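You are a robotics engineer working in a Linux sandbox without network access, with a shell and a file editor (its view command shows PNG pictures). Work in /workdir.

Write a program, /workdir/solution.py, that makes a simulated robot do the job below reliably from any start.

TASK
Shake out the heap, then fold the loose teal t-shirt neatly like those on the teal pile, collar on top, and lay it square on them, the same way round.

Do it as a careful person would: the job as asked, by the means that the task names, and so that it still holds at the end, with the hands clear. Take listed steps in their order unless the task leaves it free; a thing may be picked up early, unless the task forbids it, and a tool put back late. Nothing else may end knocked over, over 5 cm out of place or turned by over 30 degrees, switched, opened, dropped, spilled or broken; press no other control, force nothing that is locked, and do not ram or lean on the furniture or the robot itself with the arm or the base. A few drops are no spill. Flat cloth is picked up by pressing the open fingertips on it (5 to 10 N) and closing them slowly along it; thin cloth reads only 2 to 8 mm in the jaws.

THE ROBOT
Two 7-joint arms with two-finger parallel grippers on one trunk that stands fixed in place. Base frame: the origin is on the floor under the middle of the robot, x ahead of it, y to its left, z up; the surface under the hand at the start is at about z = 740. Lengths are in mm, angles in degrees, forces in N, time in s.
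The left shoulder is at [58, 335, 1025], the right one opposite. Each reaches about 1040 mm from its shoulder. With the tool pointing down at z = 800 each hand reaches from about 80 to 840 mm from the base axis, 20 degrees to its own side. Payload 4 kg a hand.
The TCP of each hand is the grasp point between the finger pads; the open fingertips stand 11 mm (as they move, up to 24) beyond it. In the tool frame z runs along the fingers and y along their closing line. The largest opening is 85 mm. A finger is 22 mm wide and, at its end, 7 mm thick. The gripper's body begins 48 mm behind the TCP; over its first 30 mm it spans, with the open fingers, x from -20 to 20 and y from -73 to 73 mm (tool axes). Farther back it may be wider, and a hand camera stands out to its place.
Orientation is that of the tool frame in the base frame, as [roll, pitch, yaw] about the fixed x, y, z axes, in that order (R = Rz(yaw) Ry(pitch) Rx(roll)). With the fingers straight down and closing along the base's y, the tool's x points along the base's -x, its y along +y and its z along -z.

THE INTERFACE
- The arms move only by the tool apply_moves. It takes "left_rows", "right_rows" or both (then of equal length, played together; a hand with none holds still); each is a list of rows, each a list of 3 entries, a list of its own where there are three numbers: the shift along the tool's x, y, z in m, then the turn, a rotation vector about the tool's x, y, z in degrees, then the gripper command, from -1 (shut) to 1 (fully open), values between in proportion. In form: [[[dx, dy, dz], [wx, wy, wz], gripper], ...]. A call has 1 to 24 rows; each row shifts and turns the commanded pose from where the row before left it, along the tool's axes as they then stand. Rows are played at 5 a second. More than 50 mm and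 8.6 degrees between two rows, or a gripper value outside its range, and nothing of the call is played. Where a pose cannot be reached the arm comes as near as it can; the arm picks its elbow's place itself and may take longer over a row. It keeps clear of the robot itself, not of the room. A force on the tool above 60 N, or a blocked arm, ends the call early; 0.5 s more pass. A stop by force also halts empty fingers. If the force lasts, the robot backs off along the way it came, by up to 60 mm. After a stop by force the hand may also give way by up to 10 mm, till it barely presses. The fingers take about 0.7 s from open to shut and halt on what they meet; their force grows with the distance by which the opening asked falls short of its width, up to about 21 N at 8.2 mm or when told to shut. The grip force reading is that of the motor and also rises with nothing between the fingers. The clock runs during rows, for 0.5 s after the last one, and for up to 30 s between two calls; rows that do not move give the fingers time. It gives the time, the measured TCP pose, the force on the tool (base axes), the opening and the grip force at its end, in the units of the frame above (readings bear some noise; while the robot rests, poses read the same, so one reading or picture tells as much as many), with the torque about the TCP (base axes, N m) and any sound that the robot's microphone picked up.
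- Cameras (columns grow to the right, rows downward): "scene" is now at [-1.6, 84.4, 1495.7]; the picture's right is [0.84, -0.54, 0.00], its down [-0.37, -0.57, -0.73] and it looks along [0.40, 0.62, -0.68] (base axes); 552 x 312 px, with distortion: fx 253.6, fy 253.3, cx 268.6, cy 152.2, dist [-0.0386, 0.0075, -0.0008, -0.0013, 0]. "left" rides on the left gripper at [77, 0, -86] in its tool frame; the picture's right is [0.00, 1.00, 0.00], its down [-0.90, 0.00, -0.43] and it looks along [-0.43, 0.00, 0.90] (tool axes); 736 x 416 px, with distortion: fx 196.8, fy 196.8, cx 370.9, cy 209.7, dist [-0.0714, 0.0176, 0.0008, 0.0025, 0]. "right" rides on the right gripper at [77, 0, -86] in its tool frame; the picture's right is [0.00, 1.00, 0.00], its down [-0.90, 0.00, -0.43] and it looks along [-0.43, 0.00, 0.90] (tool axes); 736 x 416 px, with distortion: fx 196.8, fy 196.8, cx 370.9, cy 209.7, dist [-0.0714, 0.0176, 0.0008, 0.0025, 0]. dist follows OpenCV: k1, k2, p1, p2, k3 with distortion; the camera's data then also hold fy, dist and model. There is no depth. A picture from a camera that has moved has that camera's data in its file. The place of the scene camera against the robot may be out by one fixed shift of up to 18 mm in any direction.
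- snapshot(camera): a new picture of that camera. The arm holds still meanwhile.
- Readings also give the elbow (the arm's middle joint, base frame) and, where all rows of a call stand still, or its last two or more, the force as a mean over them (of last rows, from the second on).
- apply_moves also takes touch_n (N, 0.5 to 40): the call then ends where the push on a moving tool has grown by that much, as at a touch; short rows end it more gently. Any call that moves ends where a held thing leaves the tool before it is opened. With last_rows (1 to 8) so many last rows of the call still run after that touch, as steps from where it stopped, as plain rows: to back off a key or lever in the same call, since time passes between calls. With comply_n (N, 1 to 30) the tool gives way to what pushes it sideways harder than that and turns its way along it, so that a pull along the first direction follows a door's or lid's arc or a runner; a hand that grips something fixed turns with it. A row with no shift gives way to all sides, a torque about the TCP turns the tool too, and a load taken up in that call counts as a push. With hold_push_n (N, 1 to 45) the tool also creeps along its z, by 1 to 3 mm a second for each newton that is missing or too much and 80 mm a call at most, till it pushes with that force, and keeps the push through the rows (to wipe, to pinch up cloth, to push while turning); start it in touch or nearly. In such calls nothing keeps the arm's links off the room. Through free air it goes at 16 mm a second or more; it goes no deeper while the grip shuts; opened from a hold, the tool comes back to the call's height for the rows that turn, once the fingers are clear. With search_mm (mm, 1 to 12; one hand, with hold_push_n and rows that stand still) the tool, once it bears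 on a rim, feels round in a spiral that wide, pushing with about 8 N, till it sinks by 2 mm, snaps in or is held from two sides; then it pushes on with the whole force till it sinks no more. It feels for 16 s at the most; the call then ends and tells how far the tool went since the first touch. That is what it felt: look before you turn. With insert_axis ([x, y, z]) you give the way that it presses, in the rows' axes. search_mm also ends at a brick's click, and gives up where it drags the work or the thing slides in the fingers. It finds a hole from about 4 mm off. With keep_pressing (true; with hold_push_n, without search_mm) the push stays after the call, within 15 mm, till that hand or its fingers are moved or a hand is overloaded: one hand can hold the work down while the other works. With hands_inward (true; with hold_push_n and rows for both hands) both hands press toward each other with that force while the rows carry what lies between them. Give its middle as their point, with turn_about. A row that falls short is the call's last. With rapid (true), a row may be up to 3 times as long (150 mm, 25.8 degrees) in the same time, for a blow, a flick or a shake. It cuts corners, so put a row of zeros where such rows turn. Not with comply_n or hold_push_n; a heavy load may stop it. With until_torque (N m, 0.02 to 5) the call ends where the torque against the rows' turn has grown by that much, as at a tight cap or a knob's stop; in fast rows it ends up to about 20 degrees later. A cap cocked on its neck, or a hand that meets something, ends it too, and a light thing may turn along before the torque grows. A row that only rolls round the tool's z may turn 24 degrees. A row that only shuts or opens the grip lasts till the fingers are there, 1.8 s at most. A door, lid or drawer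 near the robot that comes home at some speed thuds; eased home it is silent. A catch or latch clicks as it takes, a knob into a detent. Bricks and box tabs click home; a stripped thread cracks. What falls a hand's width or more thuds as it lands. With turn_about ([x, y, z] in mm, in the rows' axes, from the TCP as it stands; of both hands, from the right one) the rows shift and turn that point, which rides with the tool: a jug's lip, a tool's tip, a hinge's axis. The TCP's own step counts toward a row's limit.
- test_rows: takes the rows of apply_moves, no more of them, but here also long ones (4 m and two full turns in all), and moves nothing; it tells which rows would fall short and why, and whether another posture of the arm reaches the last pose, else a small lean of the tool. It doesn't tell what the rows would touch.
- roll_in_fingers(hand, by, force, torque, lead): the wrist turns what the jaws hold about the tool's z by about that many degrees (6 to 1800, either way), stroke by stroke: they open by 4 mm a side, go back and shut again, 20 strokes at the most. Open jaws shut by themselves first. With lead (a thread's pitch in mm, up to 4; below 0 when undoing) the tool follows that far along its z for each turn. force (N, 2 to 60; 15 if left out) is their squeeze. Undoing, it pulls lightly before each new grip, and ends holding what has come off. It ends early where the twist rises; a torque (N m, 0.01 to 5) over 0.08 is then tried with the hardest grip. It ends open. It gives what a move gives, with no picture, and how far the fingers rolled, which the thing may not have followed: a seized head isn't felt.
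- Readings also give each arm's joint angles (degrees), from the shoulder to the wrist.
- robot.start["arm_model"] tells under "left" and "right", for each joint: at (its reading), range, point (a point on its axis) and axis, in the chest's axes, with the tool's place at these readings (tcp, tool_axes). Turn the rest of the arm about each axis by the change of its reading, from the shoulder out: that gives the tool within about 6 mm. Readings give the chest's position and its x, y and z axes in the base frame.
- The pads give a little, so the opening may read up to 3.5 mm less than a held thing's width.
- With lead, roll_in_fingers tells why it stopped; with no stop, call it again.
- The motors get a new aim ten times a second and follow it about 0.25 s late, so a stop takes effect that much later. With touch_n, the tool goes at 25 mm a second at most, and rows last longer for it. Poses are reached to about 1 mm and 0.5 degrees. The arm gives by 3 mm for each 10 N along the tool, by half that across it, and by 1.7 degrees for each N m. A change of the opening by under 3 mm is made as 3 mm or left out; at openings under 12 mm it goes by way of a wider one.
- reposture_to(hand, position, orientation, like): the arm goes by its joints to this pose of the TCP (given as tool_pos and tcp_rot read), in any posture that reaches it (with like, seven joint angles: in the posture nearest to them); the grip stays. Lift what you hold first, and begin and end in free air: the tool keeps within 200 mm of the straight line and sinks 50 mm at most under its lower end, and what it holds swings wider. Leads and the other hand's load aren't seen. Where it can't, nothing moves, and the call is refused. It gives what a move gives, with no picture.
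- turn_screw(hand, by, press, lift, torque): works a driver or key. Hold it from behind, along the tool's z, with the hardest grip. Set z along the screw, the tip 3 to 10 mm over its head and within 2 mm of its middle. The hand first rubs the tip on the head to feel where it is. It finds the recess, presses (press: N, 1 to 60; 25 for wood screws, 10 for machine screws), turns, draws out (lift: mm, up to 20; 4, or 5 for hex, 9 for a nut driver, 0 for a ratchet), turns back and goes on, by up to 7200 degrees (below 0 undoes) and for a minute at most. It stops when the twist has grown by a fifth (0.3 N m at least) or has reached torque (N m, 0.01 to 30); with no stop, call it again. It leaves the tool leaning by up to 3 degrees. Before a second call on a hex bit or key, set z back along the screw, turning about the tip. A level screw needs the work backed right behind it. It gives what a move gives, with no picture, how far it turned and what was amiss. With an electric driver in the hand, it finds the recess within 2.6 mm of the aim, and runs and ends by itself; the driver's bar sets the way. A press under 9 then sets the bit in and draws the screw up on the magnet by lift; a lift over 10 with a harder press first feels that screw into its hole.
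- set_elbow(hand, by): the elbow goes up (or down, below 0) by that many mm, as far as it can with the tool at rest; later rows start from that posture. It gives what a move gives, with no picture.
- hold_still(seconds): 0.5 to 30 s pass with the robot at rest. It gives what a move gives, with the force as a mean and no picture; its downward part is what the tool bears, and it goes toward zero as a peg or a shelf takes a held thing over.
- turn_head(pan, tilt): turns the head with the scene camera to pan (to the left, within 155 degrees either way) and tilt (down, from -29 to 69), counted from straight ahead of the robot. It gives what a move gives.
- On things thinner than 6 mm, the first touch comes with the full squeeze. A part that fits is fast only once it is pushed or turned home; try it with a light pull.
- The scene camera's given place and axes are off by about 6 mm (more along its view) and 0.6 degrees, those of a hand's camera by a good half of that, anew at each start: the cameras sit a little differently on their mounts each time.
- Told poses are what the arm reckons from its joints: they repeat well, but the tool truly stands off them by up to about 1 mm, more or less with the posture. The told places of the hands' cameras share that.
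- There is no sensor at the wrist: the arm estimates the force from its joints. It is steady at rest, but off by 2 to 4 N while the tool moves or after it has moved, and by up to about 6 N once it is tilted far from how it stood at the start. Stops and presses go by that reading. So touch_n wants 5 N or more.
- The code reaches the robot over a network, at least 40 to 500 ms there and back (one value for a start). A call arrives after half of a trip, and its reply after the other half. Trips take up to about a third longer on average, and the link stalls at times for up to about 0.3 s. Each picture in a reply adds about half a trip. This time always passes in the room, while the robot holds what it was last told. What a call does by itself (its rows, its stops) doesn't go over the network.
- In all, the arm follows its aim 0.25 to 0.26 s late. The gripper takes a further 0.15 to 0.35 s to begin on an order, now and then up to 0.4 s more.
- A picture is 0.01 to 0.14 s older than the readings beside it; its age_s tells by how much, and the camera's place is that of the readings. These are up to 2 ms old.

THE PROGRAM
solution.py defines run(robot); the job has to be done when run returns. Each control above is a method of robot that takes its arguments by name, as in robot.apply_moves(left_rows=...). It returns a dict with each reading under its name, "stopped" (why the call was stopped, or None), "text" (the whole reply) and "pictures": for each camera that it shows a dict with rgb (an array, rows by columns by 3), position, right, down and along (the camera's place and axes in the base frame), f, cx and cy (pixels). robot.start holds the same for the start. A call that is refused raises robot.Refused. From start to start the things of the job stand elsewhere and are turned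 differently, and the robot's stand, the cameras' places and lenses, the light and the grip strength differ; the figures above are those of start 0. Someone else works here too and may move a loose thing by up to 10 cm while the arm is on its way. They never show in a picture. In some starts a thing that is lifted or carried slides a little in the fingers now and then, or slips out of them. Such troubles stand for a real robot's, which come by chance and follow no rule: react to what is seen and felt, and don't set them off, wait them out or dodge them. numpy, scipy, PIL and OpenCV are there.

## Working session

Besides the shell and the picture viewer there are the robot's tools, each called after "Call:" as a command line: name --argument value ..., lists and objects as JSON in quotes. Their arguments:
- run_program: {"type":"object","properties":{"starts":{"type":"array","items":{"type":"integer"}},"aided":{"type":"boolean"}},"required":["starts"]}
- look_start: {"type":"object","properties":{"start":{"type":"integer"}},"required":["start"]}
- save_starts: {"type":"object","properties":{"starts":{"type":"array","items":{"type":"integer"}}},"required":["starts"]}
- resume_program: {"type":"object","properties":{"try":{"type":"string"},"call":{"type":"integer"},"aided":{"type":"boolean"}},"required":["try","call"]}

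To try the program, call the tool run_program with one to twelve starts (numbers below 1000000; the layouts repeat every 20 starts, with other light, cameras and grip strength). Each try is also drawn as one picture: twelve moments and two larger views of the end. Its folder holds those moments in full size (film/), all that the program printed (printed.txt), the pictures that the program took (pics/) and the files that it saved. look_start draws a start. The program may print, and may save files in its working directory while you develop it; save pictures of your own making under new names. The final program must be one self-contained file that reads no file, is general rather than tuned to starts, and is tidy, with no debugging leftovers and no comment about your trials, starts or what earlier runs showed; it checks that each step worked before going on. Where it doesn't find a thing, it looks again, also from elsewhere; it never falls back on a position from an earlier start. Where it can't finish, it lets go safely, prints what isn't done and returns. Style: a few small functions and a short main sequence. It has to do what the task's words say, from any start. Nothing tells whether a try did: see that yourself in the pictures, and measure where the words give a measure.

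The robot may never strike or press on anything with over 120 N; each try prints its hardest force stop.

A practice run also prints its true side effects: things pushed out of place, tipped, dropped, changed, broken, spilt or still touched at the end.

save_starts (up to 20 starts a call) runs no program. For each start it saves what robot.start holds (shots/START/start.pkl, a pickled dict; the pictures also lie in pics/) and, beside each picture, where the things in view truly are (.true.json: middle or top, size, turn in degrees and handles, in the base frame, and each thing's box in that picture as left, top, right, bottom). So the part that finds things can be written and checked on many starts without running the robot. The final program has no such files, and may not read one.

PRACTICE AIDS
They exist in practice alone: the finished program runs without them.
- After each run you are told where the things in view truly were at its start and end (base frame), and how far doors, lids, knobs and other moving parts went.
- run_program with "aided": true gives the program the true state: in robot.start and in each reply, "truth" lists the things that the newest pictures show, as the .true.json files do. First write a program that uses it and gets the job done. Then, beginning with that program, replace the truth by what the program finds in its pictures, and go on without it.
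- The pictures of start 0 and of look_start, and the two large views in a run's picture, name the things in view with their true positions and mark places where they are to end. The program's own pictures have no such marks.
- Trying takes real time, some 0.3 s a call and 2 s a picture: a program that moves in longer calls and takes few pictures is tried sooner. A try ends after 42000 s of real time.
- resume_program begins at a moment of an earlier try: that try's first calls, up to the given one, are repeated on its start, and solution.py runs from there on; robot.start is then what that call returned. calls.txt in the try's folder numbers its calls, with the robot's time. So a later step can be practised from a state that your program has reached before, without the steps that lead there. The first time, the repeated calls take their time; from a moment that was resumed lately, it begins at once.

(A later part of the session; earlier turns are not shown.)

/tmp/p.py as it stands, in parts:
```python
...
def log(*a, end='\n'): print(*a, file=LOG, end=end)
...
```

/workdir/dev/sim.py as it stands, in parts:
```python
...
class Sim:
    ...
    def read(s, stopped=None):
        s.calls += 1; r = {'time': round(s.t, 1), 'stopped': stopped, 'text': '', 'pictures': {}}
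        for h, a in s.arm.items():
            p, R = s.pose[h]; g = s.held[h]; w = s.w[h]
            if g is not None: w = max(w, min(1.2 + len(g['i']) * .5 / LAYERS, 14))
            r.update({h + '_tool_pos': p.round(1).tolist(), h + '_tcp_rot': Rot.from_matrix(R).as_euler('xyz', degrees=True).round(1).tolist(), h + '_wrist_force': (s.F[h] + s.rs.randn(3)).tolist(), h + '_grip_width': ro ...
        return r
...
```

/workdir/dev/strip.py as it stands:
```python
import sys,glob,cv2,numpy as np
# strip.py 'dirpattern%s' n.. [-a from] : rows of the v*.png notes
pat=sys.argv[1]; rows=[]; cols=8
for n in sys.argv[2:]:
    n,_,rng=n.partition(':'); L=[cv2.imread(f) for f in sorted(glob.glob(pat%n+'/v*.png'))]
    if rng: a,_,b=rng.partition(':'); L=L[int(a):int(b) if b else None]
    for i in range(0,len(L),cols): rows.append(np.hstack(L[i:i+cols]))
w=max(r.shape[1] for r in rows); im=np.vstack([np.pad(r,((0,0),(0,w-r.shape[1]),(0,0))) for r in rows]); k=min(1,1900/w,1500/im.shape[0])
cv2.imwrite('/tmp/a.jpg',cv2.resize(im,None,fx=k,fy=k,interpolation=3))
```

```bash
cd /workdir/dev; sed -n 420,870p main.py
```

```text
    if rises is None:
        return False
    shut = {h: shifted(w, gather[h], rises[h] - slope / 2, 0) for h, w in ways.items()}
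    arms.reach({h: [shifted(w, up=rises[h], opening=opening * .82), shut[h], shut[h]] for h, w in ways.items()},
               step=25, grip_step=opening / 4.9)
    arms.reach({h: [shifted(shut[h], up=25)] for h in ways}, step=26)
    if not arms.holding(ways, least):
        note('release thin', corners=[], w=min(arms.state[h + '_grip_width'] for h in ways))
        arms.reach({h: [shifted(shut[h], up=14)] for h in ways}, step=26)
        let_go(arms, ways, -np.mean([inward for _, inward in edges], axis=0))
        return False
    return True


def pinch_layers(arms, pose, way, ends, places, depth, dip, least):
    """Pinches all layers at the hem end (way -1) or the collar end (1); deeper if the first pinch is too thin."""
    edges = [(placed(edge, pose), turned((-way, 0), pose[2])) for edge in zip(ends, places)]
    return (pinch(arms, edges, (-180, -180), depth + 22, depth, dip, 19, least)
            or pinch(arms, edges, (-180, -180), depth + 36, depth + 13, dip, 21))


def let_go(arms, hands=HANDS, away=(0, 0)):
    """Opens the fingers, brushes the pinched edge away from the rest of the cloth and lifts them."""
    note('release', corners=[*arms.tips()[:, :2], np.multiply(away, 100)], h=arms.tips()[0, 2])
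    ways = {}
    for hand in hands:
        loose, end = shifted(arms.aim[hand], opening=20), shifted(arms.aim[hand], np.multiply(away, 52), opening=48)
        ways[hand] = [loose, (loose + end) / 2, end, end, shifted(end, up=48), clear_of(hand, end)]
    arms.reach(ways, step=49)


def carry(arms, path, **options):
    """Leads both hands through steps of (left tip, right tip); they turn with the line between them."""
    ways, start = {hand: [] for hand in HANDS}, heading(np.subtract(*arms.tips()))
    for tips in path:
        turn, choices = (heading(tips[0] - tips[1]) - start + 180) % 360 - 180, {}
        for hand, tip in zip(HANDS, tips + (0, 0, TABLE)):
            leans = np.mgrid[-30:31:3, -30:31:3].reshape(2, -1).T + easy_lean(hand, tip)
            choices[hand] = (tip, np.full(len(leans), arms.aim[hand][3] + turn), leans, 0)
        for (hand, (yaw, lean)), tip in zip(postures(choices)[0].items(), tips):
            ways[hand].append(spot(hand, tip[:2], tip[2], yaw, 0, lean))
    return arms.reach(ways, **options) and arms.holding()


def bar(x, y, angle, height, span, rise=0):
    """The two tips at the ends of a line that runs along y at angle 0; the left one is higher by rise."""
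    half = np.array([*turned((0, np.sqrt(span ** 2 - rise ** 2)), angle), rise]) / 2
    return np.array([x, y, height]) + [half, -half]


def skew(left, right):
    return (heading(left - right) + 90) % 360 - 180


def laid_out(points, pose, height):
    """Tips at a height over points in the frame of a pose."""
    return np.c_[placed(points, pose), np.broadcast_to(height, len(points))]


# ---------------------------------------------------------------- shaking out

def pick_heap(arms, centre, base=0):
    """Nips a few layers at the top of a heap with the left hand; tells whether it holds them."""
    for height in (45, 30, 15, 4):
        way = spot('left', centre, base + height, -180, 45)
        shut = shifted(way, opening=0)
        arms.reach({'left': [shifted(way, up=90)]})
        arms.reach({'left': [way, shut, shut, shut, shifted(shut, up=90)]}, step=45, grip_step=23)
        if arms.holding(['left']):
            return True
    return False


def trail(arms):
    """Shakes the shirt out from the left hand and trails it on the table, its lowest tip first."""
    top, end = np.array([850, 440]), np.array([360, -20])
    arms.reach({'left': [spot('left', (arms.aim['left'][:2] + top) / 2, 420), spot('left', top - (60, 0), 560)]})
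    arms.reach({'left': [spot('left', top - (60, y), 560) for y in (120, 0, 120, 0)]}, step=125)
    arms.reach({'left': [spot('left', top, 500), spot('left', end + (top - end) * .25, 60), spot('left', end, 12)]},
               step=65)
    let_go(arms, ['left'], unit(end - top))


def spread_yaws(edges):
    return skew(edges[0][0], edges[1][0]) / 2 - np.array([175, 140])


def awkward(edges):
    """How hard it is to take two edges, the first with the left hand, and to spread the shirt by them."""
    return 60 * square_on(edges, spread_yaws(edges))[1] + 4 * max(abs(skew(edges[0][0], edges[1][0])) - 100, 0)


def spread(arms, edges, length, rise=0, slant=0, depth=NIP):
    """Lifts the shirt by two edges, drawn at least a length apart, shakes it and draws it onto the table."""
    if not pinch(arms, edges, spread_yaws(edges), depth=depth):
        return
    left, right = arms.tips()[:, :2]
    span = norm(left - right) + max(length - norm(edges[0][0] - edges[1][0]), 0)
    low = np.array([*(left + right) / 2, skew(left, right), 30, norm(left - right), 0])
    high = np.array([720, MIDDLE, 0, 510, span, rise])
    carry(arms, [bar(*(low + (high - low) * (f, f, f, f ** .7, f, f))) for f in (.2, .45, .7, 1)])
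    carry(arms, [bar(*(high + (x, 0, 0, x / 3, 0, 0))) for x in (-110, 0, -110, 0)], step=125)
    carry(arms, [bar(x, MIDDLE, slant, height, span, rise * height / 470)
                 for x, height in ((880, 470), (880, 460), (468, 50), (364, 9))], step=60)
    let_go(arms, HANDS, (-1, 0))


# Places to pinch on the shirt's side y > 0: where they lie, the way they jut, a step along the edge, inward.
MARKS = {'sleeve': [(358, 268), (0, 1), (0, 0), (0, -1)],
         'shoulder': [(400, 198), (5, 3), (0, 0), (-1, 0)],
         'side': [(0, 174), (-1, 1), (14, 0), (0, -1)],
         'hem': [(0, 174), (-1, 1), (0, -14), (1, 0)]}


def find_marks(patch, pose, marks, shrink=1):
    """The (edge, inward) at each (name, side) of the shirt, and how far they lie out of place."""
    edges, off = [], 0
    for name, side in marks:
        due, outward, aside, inward = turned(np.multiply(MARKS[name], (1, side)) * [(shrink, 1), *[(1, 1)] * 3], pose[2])
        corner = patch.corner(due + pose[:2], outward)
        edges.append((corner + aside, inward))
        off += max(norm(corner - due - pose[:2]) - 15, 0)
    return edges, off


def best_hold(patch, pose, shrink, taken):
    """Of a shirt that lies fairly open: the hold that brings it nearest to face down, collar to the left."""
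    holds = []
    for side in (1, -1):
        face = side * (-1 if patch.face_up else 1)
        for name, marks, detour, how in (
                ('side %d' % face, [('sleeve', side), ('side', side)], 50 * (face < 0), (358, 40, 9)),
                ('top', [('shoulder', side), ('shoulder', -side)], 90 + 30 * (face > 0), (400, 0, 0)),
                ('hem', [('hem', side), ('hem', -side)], 90 + 30 * (face > 0), (325, 0, 0))):
            edges, off = find_marks(patch, pose, marks, shrink)
            holds.append((off + detour + awkward(edges) + 45 * taken[-3:].count(name), name, edges, how))
    return min(holds, key=lambda hold: hold[0])[1:]


def next_corners(patch, taken):
    """The corners to lift a crumpled shirt by, so that it opens further: none, one or two."""
    apart = norm(patch.rim[:, None] - patch.rim, axis=2)
    ends = patch.rim[list(np.unravel_index(np.argmax(apart), apart.shape))]
    depth = np.abs((patch.rim - ends[0]) @ turned(unit(ends[1] - ends[0]), 90))
    if apart.max() < 380 and taken[-1:] != ['heap']:
        return 'heap', []
    if depth.max() > 180 and apart.max() > 470 and taken[-2:] != ['corner'] * 2:
        far = patch.rim[np.argmax(depth)]
        return 'corner', [far, min(ends, key=lambda end: abs(norm(end - far) - 370))]
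    if taken[-1:] == ['tip'] and apart.max() > 480:
        return 'ends', list(ends)
    return 'tip', [max(ends, key=sum)]


def open_up(arms, patch, taken):
    """Lifts, shakes and lays the shirt once, by the hold that opens it most; gives the hold's name."""
    pose, score, shrink = max(((*fit(patch, SHIRT * (k, 1)), k) for k in (1, .9, .8)), key=lambda found: found[1])
    if patch.area > 125000 or (score > .45 and patch.area > 100000):
        name, edges, how = best_hold(patch, pose, shrink, taken)
        note('hold %s' % name, corners=[edge[0] for edge in edges], score=score, shrink=shrink, cost=awkward(edges))
        spread(arms, edges, *how)
        return name
    name, corners = next_corners(patch, taken)
    edges = [(corner, patch.inward(corner)) for corner in corners]
    note('hold %s' % name, corners=corners, score=score)
    if len(edges) == 2:
        spread(arms, min(edges, edges[::-1], key=awkward), 372, depth=34)
    elif pinch(arms, edges, [-170], depth=34) if edges else pick_heap(arms, patch.centre):
        trail(arms)
    return name


def lay_flat(arms, pile):
    """Works the shirt until it lies flat and face down, collar to the left; gives its patch and pose."""
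    taken, near_misses = [], 0
    while arms.state['time'] < LAST_LAY:
        patch = find_shirt(arms, pile)
        pose, score = fit(patch, SHIRT)
        error = max(misfit(patch, SHIRT, pose)[0] - 5, misfit(patch, BODY, pose)[1])
        yoke = misfit(patch, BODY[BODY[:, 0] > 300], pose)[1]
        note('lay', patch, pose, SHIRT, score=score, out=misfit(patch, SHIRT, pose)[0], short=misfit(patch, BODY, pose)[1], yoke=yoke, area=patch.area, up=patch.face_up)
        ready = not patch.face_up and 68 < pose[2] < 102 and patch.area > 140000
        allowance = 5 * min(near_misses, 4) if arms.may_retry() else 20 + 10 * near_misses
        if ready and error < 24 + allowance and yoke < 17 + .6 * allowance:
            return patch, pose
        near_misses += ready
        taken.append(open_up(arms, patch, [] if ready and near_misses % 4 else taken))
    raise Trouble('the shirt would not lie flat')


# ---------------------------------------------------------------- folding

def arc(starts, goals, rise):
    """The steps of two tips that carry a flap over and set it down."""
    path = []
    for angle in np.linspace(0, np.pi, 9)[1:]:
        tips = starts + (goals - starts) * (1 - np.cos(angle)) / 2
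        height = rise * norm(goals - starts, axis=1) / 2 * np.sin(angle) ** (1.5 if angle > 1.6 else 1)
        path.append(np.c_[tips[:, :2], np.maximum(height, goals[:, 2] + 12 * (angle < 3))])
    return path


def fold_side(arms, patch, pose, side):
    """Folds a side with its sleeve onto the back."""
    edges = find_marks(patch, pose, [('sleeve', side), ('side', side)])[0]
    if pinch(arms, edges, (-120, -120)):
        sleeve, corner = local(arms.tips()[:, :2], pose)
        along = np.clip(patch.ends(pose, -1, [60 * side])[0] + 16, corner[0] - 15, corner[0])
        across = side * np.clip(204 - side * corner[1], 40, 62)
        goals = laid_out(np.array([(sleeve[0], side * SLEEVE), (along, across)]), pose, (19 + 3 * side, 15))
        carry(arms, arc(arms.tips(), goals, .8), step=45)
        let_go(arms, HANDS, turned((0, -side), pose[2]))


def fold_sides(arms, patch, pose, pile):
    """Folds both sides in; gives the strip's patch and pose, or None if it is not straight."""
    for side in (-1, 1):
        for _ in range(2):
            fold_side(arms, patch, pose, side)
            patch = find_shirt(arms, pile, 5)
            note('side', patch, pose, SHIRT, z=5)
            if max(side * local(patch.rim, pose)[:, 1]) < 190:
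                break
    hem, chest = (placed((x, patch.sides(pose, x).mean()), pose) for x in (60, 380))
    pose = np.array([*hem, heading(chest - hem)])
    pose[:2] = placed((collar_end(patch, pose) - COLLAR, 0), pose)
    out, width = misfit(patch, STRIP, pose)[0], np.ptp(patch.sides(pose, 380))
    note('strip', patch, pose, STRIP, z=5, out=out, width=width, hemwidth=np.ptp(patch.sides(pose, 60)), hem=patch.ends(pose, -1, (-50, 0, 50)).mean())
    straight = out < 22 + SLACK and abs(width - WIDTH + 7) < 21 + SLACK
    return (patch, pose) if straight or not arms.may_retry() else None


def collar_end(patch, pose):
    return np.median(patch.ends(pose, 1, range(-60, 61, 10)))


def follow_collar(arms, pose, near_side):
    """The pose of the strip as the right camera shows its collar end, while the hands hold its hem."""
    for patch in patches(arms.robot.snapshot(camera='right')['pictures']['right'], 6):
        shift = np.array([collar_end(patch, pose) - COLLAR, patch.sides(pose, 400)[1] - near_side])
        note('collar', patch, pose, STRIP, z=6, along=shift[0], across=shift[1], width=np.ptp(patch.sides(pose, 400)))
        if norm(shift) < 60:
            return np.array([*placed(shift, pose), pose[2]])
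    return pose


def fold_half(arms, patch, pose):
    """Draws the strip by its hem into reach of both hands and folds the hem up to the collar.

    Gives the pose of the folded shirt, or None."""
    places, near_side = patch.sides(pose, 35) + (15, -15), patch.sides(pose, 400)[1]
    if not pinch_layers(arms, pose, -1, patch.ends(pose, -1, places), places, HEM_DEPTH, 12, 2.5):
        return None
    held = local(arms.tips()[:, :2], pose)
    drag = (placed((COLLAR, 0), pose)[1] - (PARTING - 38)) / np.sin(np.radians(pose[2]))
    pose = np.array([*placed((-drag, 0), pose), pose[2]])
    carry(arms, [laid_out(held - (22, 0), pose, 25)], step=30)
    starts, goals = arms.tips(), np.c_[[HEM_GOAL] * 2, places - places.mean()]
    carry(arms, arc(starts, laid_out(goals, pose, 22), .9)[:4], step=45)
    pose = follow_collar(arms, pose, near_side)
    done = carry(arms, arc(starts, laid_out(goals, pose, 22), .9)[4:], step=45)
    let_go(arms, HANDS, turned((1, 0), pose[2]))
    return np.array([*placed((352, 0), pose), pose[2]]) if done else None


def find_packet(arms, near):
    """The patch and pose of the folded shirt, or None if it is not square."""
    patch = look_closely(arms, near, 12, most=PARTING)
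    if patch is None:
        return None
    pose = fit(patch, PACKET, np.array([*patch.centre, near[2]]))[0]
    length, width = np.ptp(local(patch.rim, pose), axis=0)
    note('packet', patch, pose, PACKET, z=12, out=misfit(patch, PACKET, pose)[0], length=length, width=width)
    square = misfit(patch, PACKET, pose)[0] < 26 + SLACK and abs(length - LENGTH - 8) < 20 + SLACK and abs(width - WIDTH) < 22 + SLACK
    return (patch, pose) if square or not arms.may_retry() else None


# ---------------------------------------------------------------- stacking

def slide_pile(arms, pose, goal):
    """Pushes the pile sideways with the open left hand, on a smooth curve from one pose to another."""
    side = np.sign(local(pose[:2], goal)[1])
    span = norm(goal[:2] - pose[:2])
    ends = [turned((0, -side * span), end[2]) for end in (pose, goal)]
    curve = CubicHermiteSpline([0, 1], [pose[:2], goal[:2]], ends)

    def behind(part, gap=0):
        ahead = unit(curve(part, 1))
        angle = (heading(ahead) + side * 90 + 180) % 360 - 180
        point = curve(part) - ahead * (WIDTH / 2 + 11 + gap)
        leans = np.arange(45)[:, None] * turned((0, 1), angle)
        lean = leans[np.argmin(strain('left', np.array([*point, TABLE]), leans))]
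        return spot('left', point, resting(lean) + (3 if side > 0 else PUSH), angle - 180 + 90 * side, 85, lean)

    first, last = behind(0, 40), behind(1, 35)
    arms.reach({'left': [shifted(first, up=140), shifted(first, up=48)]})
    if arms.move({'left': [first]}, step=30, touch_n=14):
        arms.reach({'left': [behind(0, 10)] + [behind(part) for part in np.linspace(0, 1, int(span / 22) + 2)]}, step=30)
        arms.reach({'left': [last]}, step=49)
    arms.reach({'left': [shifted(arms.aim['left'], up=140)]}, step=49)


def move_pile(arms, pose, goal, height):
    """Slides the pile, which stands so high, to a goal; gives its pose there, or None if it cannot be made out."""
    for _ in range(3):
        slide_pile(arms, pose, goal)
        pose = find_pile(arms, goal, PARTING, height)
        if pose is None or abs(pose[1] - goal[1]) < 35:
            return pose
    raise Trouble('the pile would not slide')


def work_pose(home):
    """Where the pile is to stand while the shirt is laid on it, in reach of both hands."""
    run = home[1] - (PARTING + 147)
    straight = home[0] + run * np.tan(np.radians(home[2]))
    wanted = np.degrees(np.arctan2(np.clip(straight, 465, 510) - home[0], run))
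    bearing = home[2] + np.clip(wanted - home[2], -run / 22, run / 22)
    return np.array([home[0] + run * np.tan(np.radians(bearing)), home[1] - run, 2 * bearing - home[2]])


def print_place(patch, pile):
    """The x of the top of a folded shirt's print and the y of its middle, in the frame of the pile."""
    marks = local(patch.print, pile)
    top = np.percentile(marks[:, 0], 97)
    return top, marks[marks[:, 0] > top - 80, 1].mean()


def sight_print(arms, pile, height):
    """The y of the print on top of the pile as the head camera shows it, or nan."""
    found = patches(arms.robot.snapshot(camera='scene')['pictures']['scene'], height, True, PARTING)
    return next((print_place(patch, pile)[1] for patch in found if patch.face_up), np.nan)


def laying_path(pile, hang, span, aside):
    """The steps that draw the hanging shirt onto the pile, fold first, with the fold brought aside to the left."""
    pose = np.array([*placed((hang - LENGTH / 2, 0), pile), pile[2] - np.degrees(aside / hang)])
    steps = ((-hang - 50, hang + 28), (-hang - 48, hang - 20), (-hang * .68 - 6, hang * .8),
             (-hang * .24 - 6, hang * .47), (-20, 45), (0, FINAL))
    return [bar(*placed((x, 0), pose), pose[2], PILE_HEIGHT + height, span) for x, height in steps]


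def lay_on_pile(arms, pile, hang, span, sighted):
    """Lays the hanging shirt down, and once more if its print misses the place of the one sighted under it."""
    path = laying_path(pile, hang, span, 8)
    here, there = ([*tips.mean(0)[:2], skew(*tips), path[0][0, 2], span] for tips in (arms.tips(), path[0]))
    if not (carry(arms, [bar(*step) for step in np.linspace(here, there, 5)], step=45) and carry(arms, path[1:], step=32)):
        return False
    off = sight_print(arms, pile, PILE_HEIGHT + 36) - sighted + 2
    note('release off', corners=[], off=off, sighted=sighted)
    if abs(off) > 11:
        path = laying_path(pile, hang, span, 8 - np.clip(.8 * off, -30, 30))
        done = carry(arms, [path[3], path[2], path[0]], step=45) and carry(arms, path[1:], step=32)
        note('release off', corners=[], off=sight_print(arms, pile, PILE_HEIGHT + 36) - sighted + 2)
        return done
    return True


def put_on_pile(arms, packet, pile):
    """Lifts the folded shirt by its open end and lays it on the pile, turned over; tells whether it got there."""
    sighted, places = sight_print(arms, pile, PILE_HEIGHT), (-72, 72)
    patch, pose = find_packet(arms, packet) or (None, None)
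    if not patch or not pinch_layers(arms, pose, 1, [patch.ends(pose, 1, places).mean()] * 2, places, 47, 8, 4.25):
        return False
    held, fold = local(arms.tips()[:, :2], pose), local(patch.rim, pose)[:, 0].min()
    hang, span = held[:, 0].mean() - fold, norm(held[0] - held[1])
    lift = [laid_out(held - (hang * (1 - np.cos(a)), 0), pose, 25 + hang * np.sin(a)) for a in np.radians([20, 45, 70, 90])]
    if carry(arms, lift, step=45) and lay_on_pile(arms, pile, hang, span, sighted):
        let_go(arms, HANDS, turned((1, 0), pile[2]))
        return True
    carry(arms, [arms.tips() * (1, 1, 0) + (0, 0, 400), *(bar(560, 40, -40, height, span) for height in (400, 40))])
    let_go(arms)
    return False


def lies_neatly(arms, pile):
    """Whether the shirt lies on the pile with its edges on the pile's and its print in the middle."""
    patch = look_closely(arms, pile, PILE_HEIGHT + 14)
    if patch is None or not patch.face_up:
        return False
    overhang = (np.abs(local(patch.rim, pile)) - (LENGTH / 2 + 4, WIDTH / 2 + 4)).max()
    top, middle = print_place(patch, pile)
    note('laid', patch, pile, PACKET, z=55, out=overhang, top=top, middle=middle)
    return overhang < 20 and abs(top) < 24 and abs(middle + 2) < 22


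def stack(arms, packet, home):
    """Draws the pile up, lays the folded shirt on it and slides it back; tells whether the shirt lies well.

    A shirt that does not is taken off again."""
    goal = work_pose(home)
    pile = move_pile(arms, home, goal, PILE_HEIGHT - 8)
    laid = pile is not None and put_on_pile(arms, packet, pile)
    neat = laid and lies_neatly(arms, pile)
    back = move_pile(arms, goal if pile is None else pile, home + (0, 5, 0), PILE_HEIGHT + 14)
    if back is not None and (norm(back[:2] - home[:2]) > 45 or abs(back[2] - home[2]) > 25):
        raise Trouble('the pile is not back in its place')
    if neat and back is not None:
        return True
    if not arms.may_retry():
        raise Trouble('the shirt does not lie neatly on the pile')
    if (laid or back is None) and pick_heap(arms, home[:2], PILE_HEIGHT + 4):
        trail(arms)
    return False


# ---------------------------------------------------------------- the job

def locate_pile(arms, near=None):
    pose = find_pile(arms, near)
    if pose is None:
        raise Trouble('the pile is not to be seen')
    return pose


def fold_and_stack(arms):
    """Does the job; after a step that has gone wrong the shirt is shaken out afresh."""
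    arms.robot.turn_head(pan=18, tilt=48)
    pile = locate_pile(arms)
    while True:
        strip = fold_sides(arms, *lay_flat(arms, pile), pile)
        packet = fold_half(arms, *strip) if strip else None
        if packet is not None and find_packet(arms, packet):
            pile = locate_pile(arms, pile)
            if stack(arms, packet, pile):
                return


def run(robot):
    arms = Arms(robot)
    try:
        fold_and_stack(arms)
        print('The shirt lies folded on the pile.')
    except (Trouble, robot.Refused) as trouble:
        print('Not done:', trouble)
        let_go(arms, [hand for hand in HANDS if arms.aim[hand][4] < 10])


SLACK, HEM_GOAL, HEM_DEPTH, SLEEVE, FINAL, PUSH = 0, 417, 38, 0, 22, 3


def peek(*cameras):
    pass


def note(*things, **named):
    pass
```

```bash
cd /workdir/dev; cat hook.py x1.py; cat r.sh; ls
```

```text
# ---- development hooks
import os, re, time
LOG = open('log.txt', 'w', buffering=1); START = int(re.search(r'start(\d+)', os.getcwd()).group(1)); SEEN = {'n': 0}
def log(*a, end='\n'): print(*a, file=LOG, end=end)
def ints(v): return ' '.join('%d' % round(float(x)) for x in np.ravel(v))
class Logged:
    def __init__(s, robot): s.r = robot; s.start = robot.start; s.Refused = robot.Refused; s.t = 0; s.n = 0
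    def __getattr__(s, name):
        def call(**kw):
            t = time.time(); r = getattr(s.r, name)(**kw); s.n += 1
            if name == 'snapshot':
                SEEN['pic'] = r['pictures'][kw['camera']]; log('c%d snap' % s.n, end=' ')
                for x in r.get('truth') or []:
                    if x['name'] == 'teal t-shirt': SEEN['truth'] = x; log('truth', [ints(c) for c in x['own_corners']], 'neck', ints(x['neck']), 'open', x['lies_open'], 'top', x.get('top_z'), end=' ')
                    elif x['name'].startswith('folded'): log('pile', ints(x['centre']), x['yaw'] + 90, end=' ')
                log(); return r
            log('c%d' % s.n, name[:9] * (name != 'apply_moves'), len(kw.get('left_rows', kw.get('right_rows', []))), 'real %.0f dt %.1f t %.0f' % (time.time() - t, r['time'] - s.t, r['time']), end=' '); s.t = r['time']
            for h in HANDS:
                if h + '_rows' in kw or kw.get('hand') == h: log('|', h[0].upper(), ints(r[h + '_tool_pos']), 'F', ints(r[h + '_wrist_force']), 'w', r[h + '_grip_width'], 'q', ints(r[h + '_joint angles']), end=' ')
            extra = [l for l in r.get('text', '').split('\n') if l and not re.match(r'(time|left_|right_|chest|head|left joints|right joints|taken|truth|pictures)', l)]
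            log(); extra and log('   NOTE', ' / '.join(extra)[:260]); return r
        return call
def note(what, patch=None, pose=None, outline=None, corners=None, **named):
    log('##', what, '' if pose is None else ints(pose), '' if corners is None else [ints(c) for c in corners], ' '.join('%s=%.2f' % kv for kv in named.items()))
    px = lambda p: np.int32((np.asarray(p) - CORNER) / CELL)
    if patch is not None:
        SEEN['n'] += 1; im = SEEN['im'] = top_view(SEEN['pic'], named.get('z', 3)).copy(); SEEN['c'] = patch.centre; SEEN['text'] = '%d.%d %s ' % (START, SEEN['n'], what) + ' '.join(('%.2f' if k == 'score' else '%.0f') % named[k] for k in ('score', 'out', 'short') if k in named)
        if outline is not None:
            for a, b in zip(outline, np.roll(outline, 1, 0)):
                for p in px(placed(np.linspace(a, b, 2 + int(norm(a - b) / 7)), pose)): im[p[1] % 560, p[0] % 350] = 255, 60, 60
        for i, c in enumerate(SEEN.get('truth', {}).get('own_corners', [])): cv2.circle(im, tuple(map(int, px(c[:2]))), 2, (255, 160, 0) if i < 2 else (255, 0, 255), -1)
    if 'im' in SEEN and not what.startswith('release') and (patch is not None or corners is not None):
        for c in corners if corners is not None else []: cv2.circle(SEEN['im'], tuple(map(int, px(c))), 6, (255, 255, 0), 1)
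        j = int(np.clip((SEEN['c'][1] + 180) / CELL - 150, 0, 260)); im = np.ascontiguousarray(SEEN['im'][j:j + 300, 10:290].transpose(1, 0, 2)[::-1, ::-1])
        cv2.putText(im, SEEN['text'], (3, 13), 0, .45, (255, 255, 0)); cv2.imwrite('v%02d.png' % SEEN['n'], im[..., ::-1])
def peek(*cameras):
    keep = SEEN.get('pic')
    for c in cameras: SEEN['robot'].snapshot(camera=c)
    SEEN['pic'] = keep


real_run = run
def run(robot):
    global HEM_DEPTH, SLEEVE, PUSH, SLACK, LAST_RETRY, LAST_LAY, lay_flat, HEM_GOAL
    if os.environ.get('LAYERS'): HEM_GOAL = 430
    HEM_DEPTH, SLEEVE, PUSH = [36, 41][START % 2], [0, 0, -6][START % 3], [3, 0][START // 2 % 2]
    LAST_RETRY, LAST_LAY = 0, 345
    Arms.may_retry = lambda s: SEEN['phase'] == 'lay' and s.state['time'] < 275
    log('VARIANT', HEM_DEPTH, SLEEVE, PUSH)
    plain = lay_flat
    def lay_flat(*a):
        if SEEN.get('phase') == 'fold' and r.t > 270: raise Trouble('no time for another attempt')
        SEEN['phase'] = 'lay'
        found = plain(*a); SEEN['phase'] = 'fold'; log('FLAT', SEEN['n']); return found
    r = SEEN['robot'] = Logged(robot)
    try: real_run(r)
    except Exception:
        import traceback; log(traceback.format_exc())
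# r.sh N.. : local runs, two at a time
cd /workdir/dev; for n in "$@"; do rm -rf /tmp/sim/start$n; done
printf '%s\n' "$@" | xargs -P 2 -I{} sh -c 'python sim.py /tmp/p.py {} > /tmp/o{}.txt 2>&1'
for n in "$@"; do tail -n ${T:-6} /tmp/o$n.txt | cut -c1-130; done; python strip.py /tmp/sim/start%s "$@"
ac.py
b.sh
cat.sh
cloth.py
db.py
dv.py
e1.py
e2.py
ev.py
ev2.py
exp1.py
exp2.py
exp3.py
exp4.py
exp5.py
fake.py
fin.py
geo.py
hook.py
hp.py
jit.py
kin.py
ln.py
lv.py
main.py
main_r010.py
main_r012.py
main_r013.py
main_r014.py
main_v0.py
ov.py
ov0.jpg
ov1.jpg
ov2.jpg
ov3.jpg
par.log
pv.py
r.sh
raw.py
rel.py
rel2.py
rig.py
sf.py
sim.py
sl.py
sq.py
st.py
strip.py
t.jpg
t1.py
t2.py
t3.py
t4.py
t5.py
t6.py
tl.py
tv.py
two.sh
x1.py
x1_r010.py
x1_r012.py
x1_r013.py
x1_r014.py
x2.py
x3.py
x4.py
```

```bash
cd /workdir/dev; cat hp.py | head -40; cat sq.py; python - <<'E'
import re
for s in range(36,48):
    L=open(f'../runs/014_start{s}/log.txt').read().split('\n')
    idx=[i for i,l in enumerate(L) if l.startswith('## packet')]
    if len(idx)<2: continue
    print('start',s)
    for l in L[idx[1]+1:idx[1]+8]:
        if l.startswith('c'):
            m=re.findall(r'\| (\w) (\S+ \S+ \S+) F (\S+ \S+ \S+) w (\S+)',l)
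            print('   ',l.split()[0],l.split()[1],' | '.join('%s z%s F %s w %s'%(a,b.split()[2],c,d) for a,b,c,d in m))
E
```

```text
import sys,re,numpy as np,tv
m=tv.m; run=sys.argv[1]
def arms(l): return [(np.array(list(map(float,a.split()))),np.array(list(map(float,f.split()))),float(w)) for a,f,w in re.findall(r'\| [LR] (\S+ \S+ \S+) F (\S+ \S+ \S+) w (\S+)',l)]
for s in sys.argv[2:]:
    L=[l for l in open(f'/workdir/runs/{run}_start{s}/log.txt') if 'NOTE' not in l]; o=s+' '
    for tag,nth in (('## strip',-1),('## packet',-1)):
        I=[i for i,l in enumerate(L) if l.startswith(tag)]
        if not I: continue
        i=I[nth]; C=[arms(l) for l in L[i+1:i+9] if len(arms(l))==2]
        if len(C)<5: continue
        o+=' | '+tag[3:6]+' '+' '.join('%s F%2.0f>%2.0f z%.0f w%.1f/%.1f'%('LR'[h],C[1][h][1][2]-C[0][h][1][2],C[2][h][1][2]-C[0][h][1][2],C[2][h][0][2]-740,C[2][h][2],C[4][h][2]) for h in (0,1))
    print(o)
import re,sys
run=sys.argv[1]
for s in sys.argv[2:]:
    o=''; t=0
    for l in open(f'../runs/{run}_start{s}/log.txt'):
        q=re.search(r' t (\d+)',l)
        if q: t=int(q[1])
        d=dict(re.findall(r'(\w+)=(\S+)',l))
        if l.startswith('## lay'):
            a=int(l.split()[4]); rd=float(d['up'])==0 and abs(a-90)<22 and float(d['area'])>140000
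            o+=' [%d/%d/%d]'%(float(d['out']),float(d['short']),float(d['yoke'])) if rd else ' .'
        if l.startswith('## hold'): o+=l.split()[2][:2]+(l.split()[3] if l.split()[2]=='side' else '')
        if l.startswith('FLAT'): o+=' FLAT@%d\n    '%t
        if l.startswith(('## strip','## packet','## laid','## release off','## release thin')): o+=' '+l.split()[1+l.startswith('## rel')][:4]+':'+','.join('%.*f'%(k=='w',float(v)) for k,v in d.items() if k not in('z',))
        if 'Trace' in l: o+=' TRACE'
    print(s,o)
start 36
    c116 9 L z793 F -2 -1 -2 w 69.1 | R z795 F 3 0 1 w 69.1
    c117 3 L z765 F -2 -2 -1 w 69.1 | R z767 F 2 0 1 w 69.7
    c118 7 L z771 F -1 8 9 w 7.3 | R z772 F 3 6 6 w 6.5
    c119 1 L z783 F 0 0 -1 w 6.5 | R z790 F 2 1 0 w 5.9
    c120 8 L z965 F -1 0 -1 w 6.5 | R z966 F 2 0 -1 w 5.9
    c121 18 L z1010 F -1 -2 -2 w 6.5 | R z1008 F 1 0 -2 w 5.1
    c122 13 L z827 F 0 -1 0 w 6.5 | R z826 F 1 2 0 w 5.1
start 37
    c137 9 L z795 F 0 0 1 w 69.4 | R z799 F 0 0 1 w 69.1
    c138 3 L z764 F 0 1 4 w 69.4 | R z766 F 0 0 1 w 69.1
    c139 7 L z769 F -2 4 9 w 2.6 | R z772 F -1 6 6 w 6.1
    c140 1 L z790 F 1 0 1 w 2.6 | R z790 F 1 -1 0 w 3.8
    c141 1 L z778 F 1 0 2 w 2.6 | R z780 F 0 0 1 w 3.8
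start 38
    c141 9 L z796 F 1 0 1 w 69.5 | R z795 F -2 -3 2 w 69.5
    c142 3 L z765 F -1 -1 2 w 69.5 | R z766 F 0 -3 3 w 69.5
    c143 7 L z770 F -3 4 8 w 5.5 | R z771 F 1 3 6 w 6.8
    c144 1 L z790 F -1 -1 -2 w 4.8 | R z791 F -1 -2 1 w 6.4
    c145 8 L z975 F -2 0 0 w 4.8 | R z977 F -1 0 2 w 6.4
    c146 17 L z1018 F 1 0 0 w 4.8 | R z1018 F -3 -3 -1 w 6.4
    c147 13 L z828 F -2 0 0 w 4.8 | R z826 F -2 -1 1 w 6.4
start 39
    c137 9 L z795 F 0 1 0 w 69.2 | R z798 F 2 -1 0 w 69.5
    c138 3 L z764 F 0 0 1 w 69.2 | R z766 F 1 -1 0 w 69.5
    c139 7 L z770 F 0 6 9 w 6.8 | R z771 F 1 2 6 w 5.3
    c140 1 L z788 F 0 1 -1 w 6.1 | R z790 F 1 -1 1 w 4.9
    c141 8 L z980 F 0 2 -2 w 6.1 | R z981 F 1 -1 0 w 4.9
    c142 18 L z1019 F -1 0 -1 w 6.1 | R z1024 F 1 0 0 w 3.4
    c143 13 L z827 F -1 0 0 w 6.1 | R z825 F -2 -1 0 w 3.4
start 41
    c105 9 L z795 F 0 1 -2 w 69.6 | R z796 F -1 1 0 w 69.6
    c106 3 L z766 F 0 4 1 w 69.6 | R z766 F -2 0 2 w 69.6
    c107 7 L z771 F 1 8 7 w 6.0 | R z771 F 0 2 7 w 6.0
    c108 1 L z790 F -1 3 -1 w 5.6 | R z790 F -2 0 0 w 6.0
    c109 8 L z973 F 0 3 -1 w 5.6 | R z974 F 0 -1 0 w 5.2
    c110 18 L z1016 F 1 1 0 w 5.6 | R z1017 F -1 -1 1 w 5.2
    c111 13 L z827 F 0 1 1 w 5.6 | R z826 F -2 1 -1 w 5.2
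start 42
    c120 9 L z794 F -1 -4 1 w 68.8 | R z796 F -3 -2 0 w 69.2
    c121 3 L z764 F -4 -2 -2 w 68.8 | R z767 F -1 -2 0 w 69.2
    c122 7 L z770 F -4 4 9 w 6.0 | R z772 F -2 4 6 w 6.8
    c123 1 L z787 F -3 -3 1 w 5.6 | R z791 F -2 -2 0 w 6.4
    c124 9 L z987 F -4 -1 -2 w 5.6 | R z988 F -2 -1 0 w 6.4
    c125 18 L z1031 F -2 -3 -3 w 5.6 | R z1030 F -2 0 -1 w 6.4
    c126 13 L z828 F -4 -3 -1 w 5.6 | R z826 F -1 0 1 w 6.4
start 43
    c129 9 L z795 F 0 -1 2 w 68.8 | R z797 F 1 -1 -2 w 69.2
    c130 3 L z765 F -1 0 3 w 69.2 | R z766 F 2 0 -1 w 69.2
    c131 7 L z771 F -1 6 12 w 5.3 | R z770 F 1 2 4 w 5.3
    c132 1 L z789 F -1 0 0 w 3.9 | R z790 F 2 -1 -1 w 4.4
    c133 1 L z779 F -2 1 3 w 3.9 | R z780 F 1 0 0 w 4.4
start 45
    c136 9 L z795 F 2 1 -1 w 69.1 | R z798 F 0 -1 0 w 69.1
    c137 3 L z764 F 3 2 1 w 69.1 | R z766 F 0 0 -1 w 69.1
    c138 7 L z770 F 2 3 9 w 4.7 | R z772 F 2 5 8 w 6.5
    c139 1 L z789 F 0 0 0 w 4.3 | R z782 F -1 0 2 w 5.9
    c140 8 L z960 F 2 -1 1 w 4.3 | R z960 F 0 1 -2 w 5.9
    c141 18 L z1000 F 2 -1 0 w 4.0 | R z1002 F 1 1 1 w 5.9
    c142 12 L z828 F 1 0 2 w 4.0 | R z826 F 1 1 0 w 5.9
start 47
    c117 9 L z796 F 1 0 -1 w 68.8 | R z796 F 0 1 0 w 69.7
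    c118 3 L z765 F 0 0 1 w 68.8 | R z767 F -2 -1 1 w 69.7
    c119 7 L z770 F 0 5 9 w 17.6 | R z771 F 1 2 7 w 6.5
    c120 1 L z789 F 0 0 0 w 7.6 | R z791 F -1 -1 -1 w 6.5
    c121 8 L z966 F 0 2 0 w 7.2 | R z968 F -2 -1 0 w 6.5
    c122 17 L z1011 F 1 -1 -1 w 7.2 | R z1010 F -1 0 0 w 5.6
    c123 13 L z827 F -1 0 2 w 7.6 | R z827 F -2 2 2 w 5.9
```

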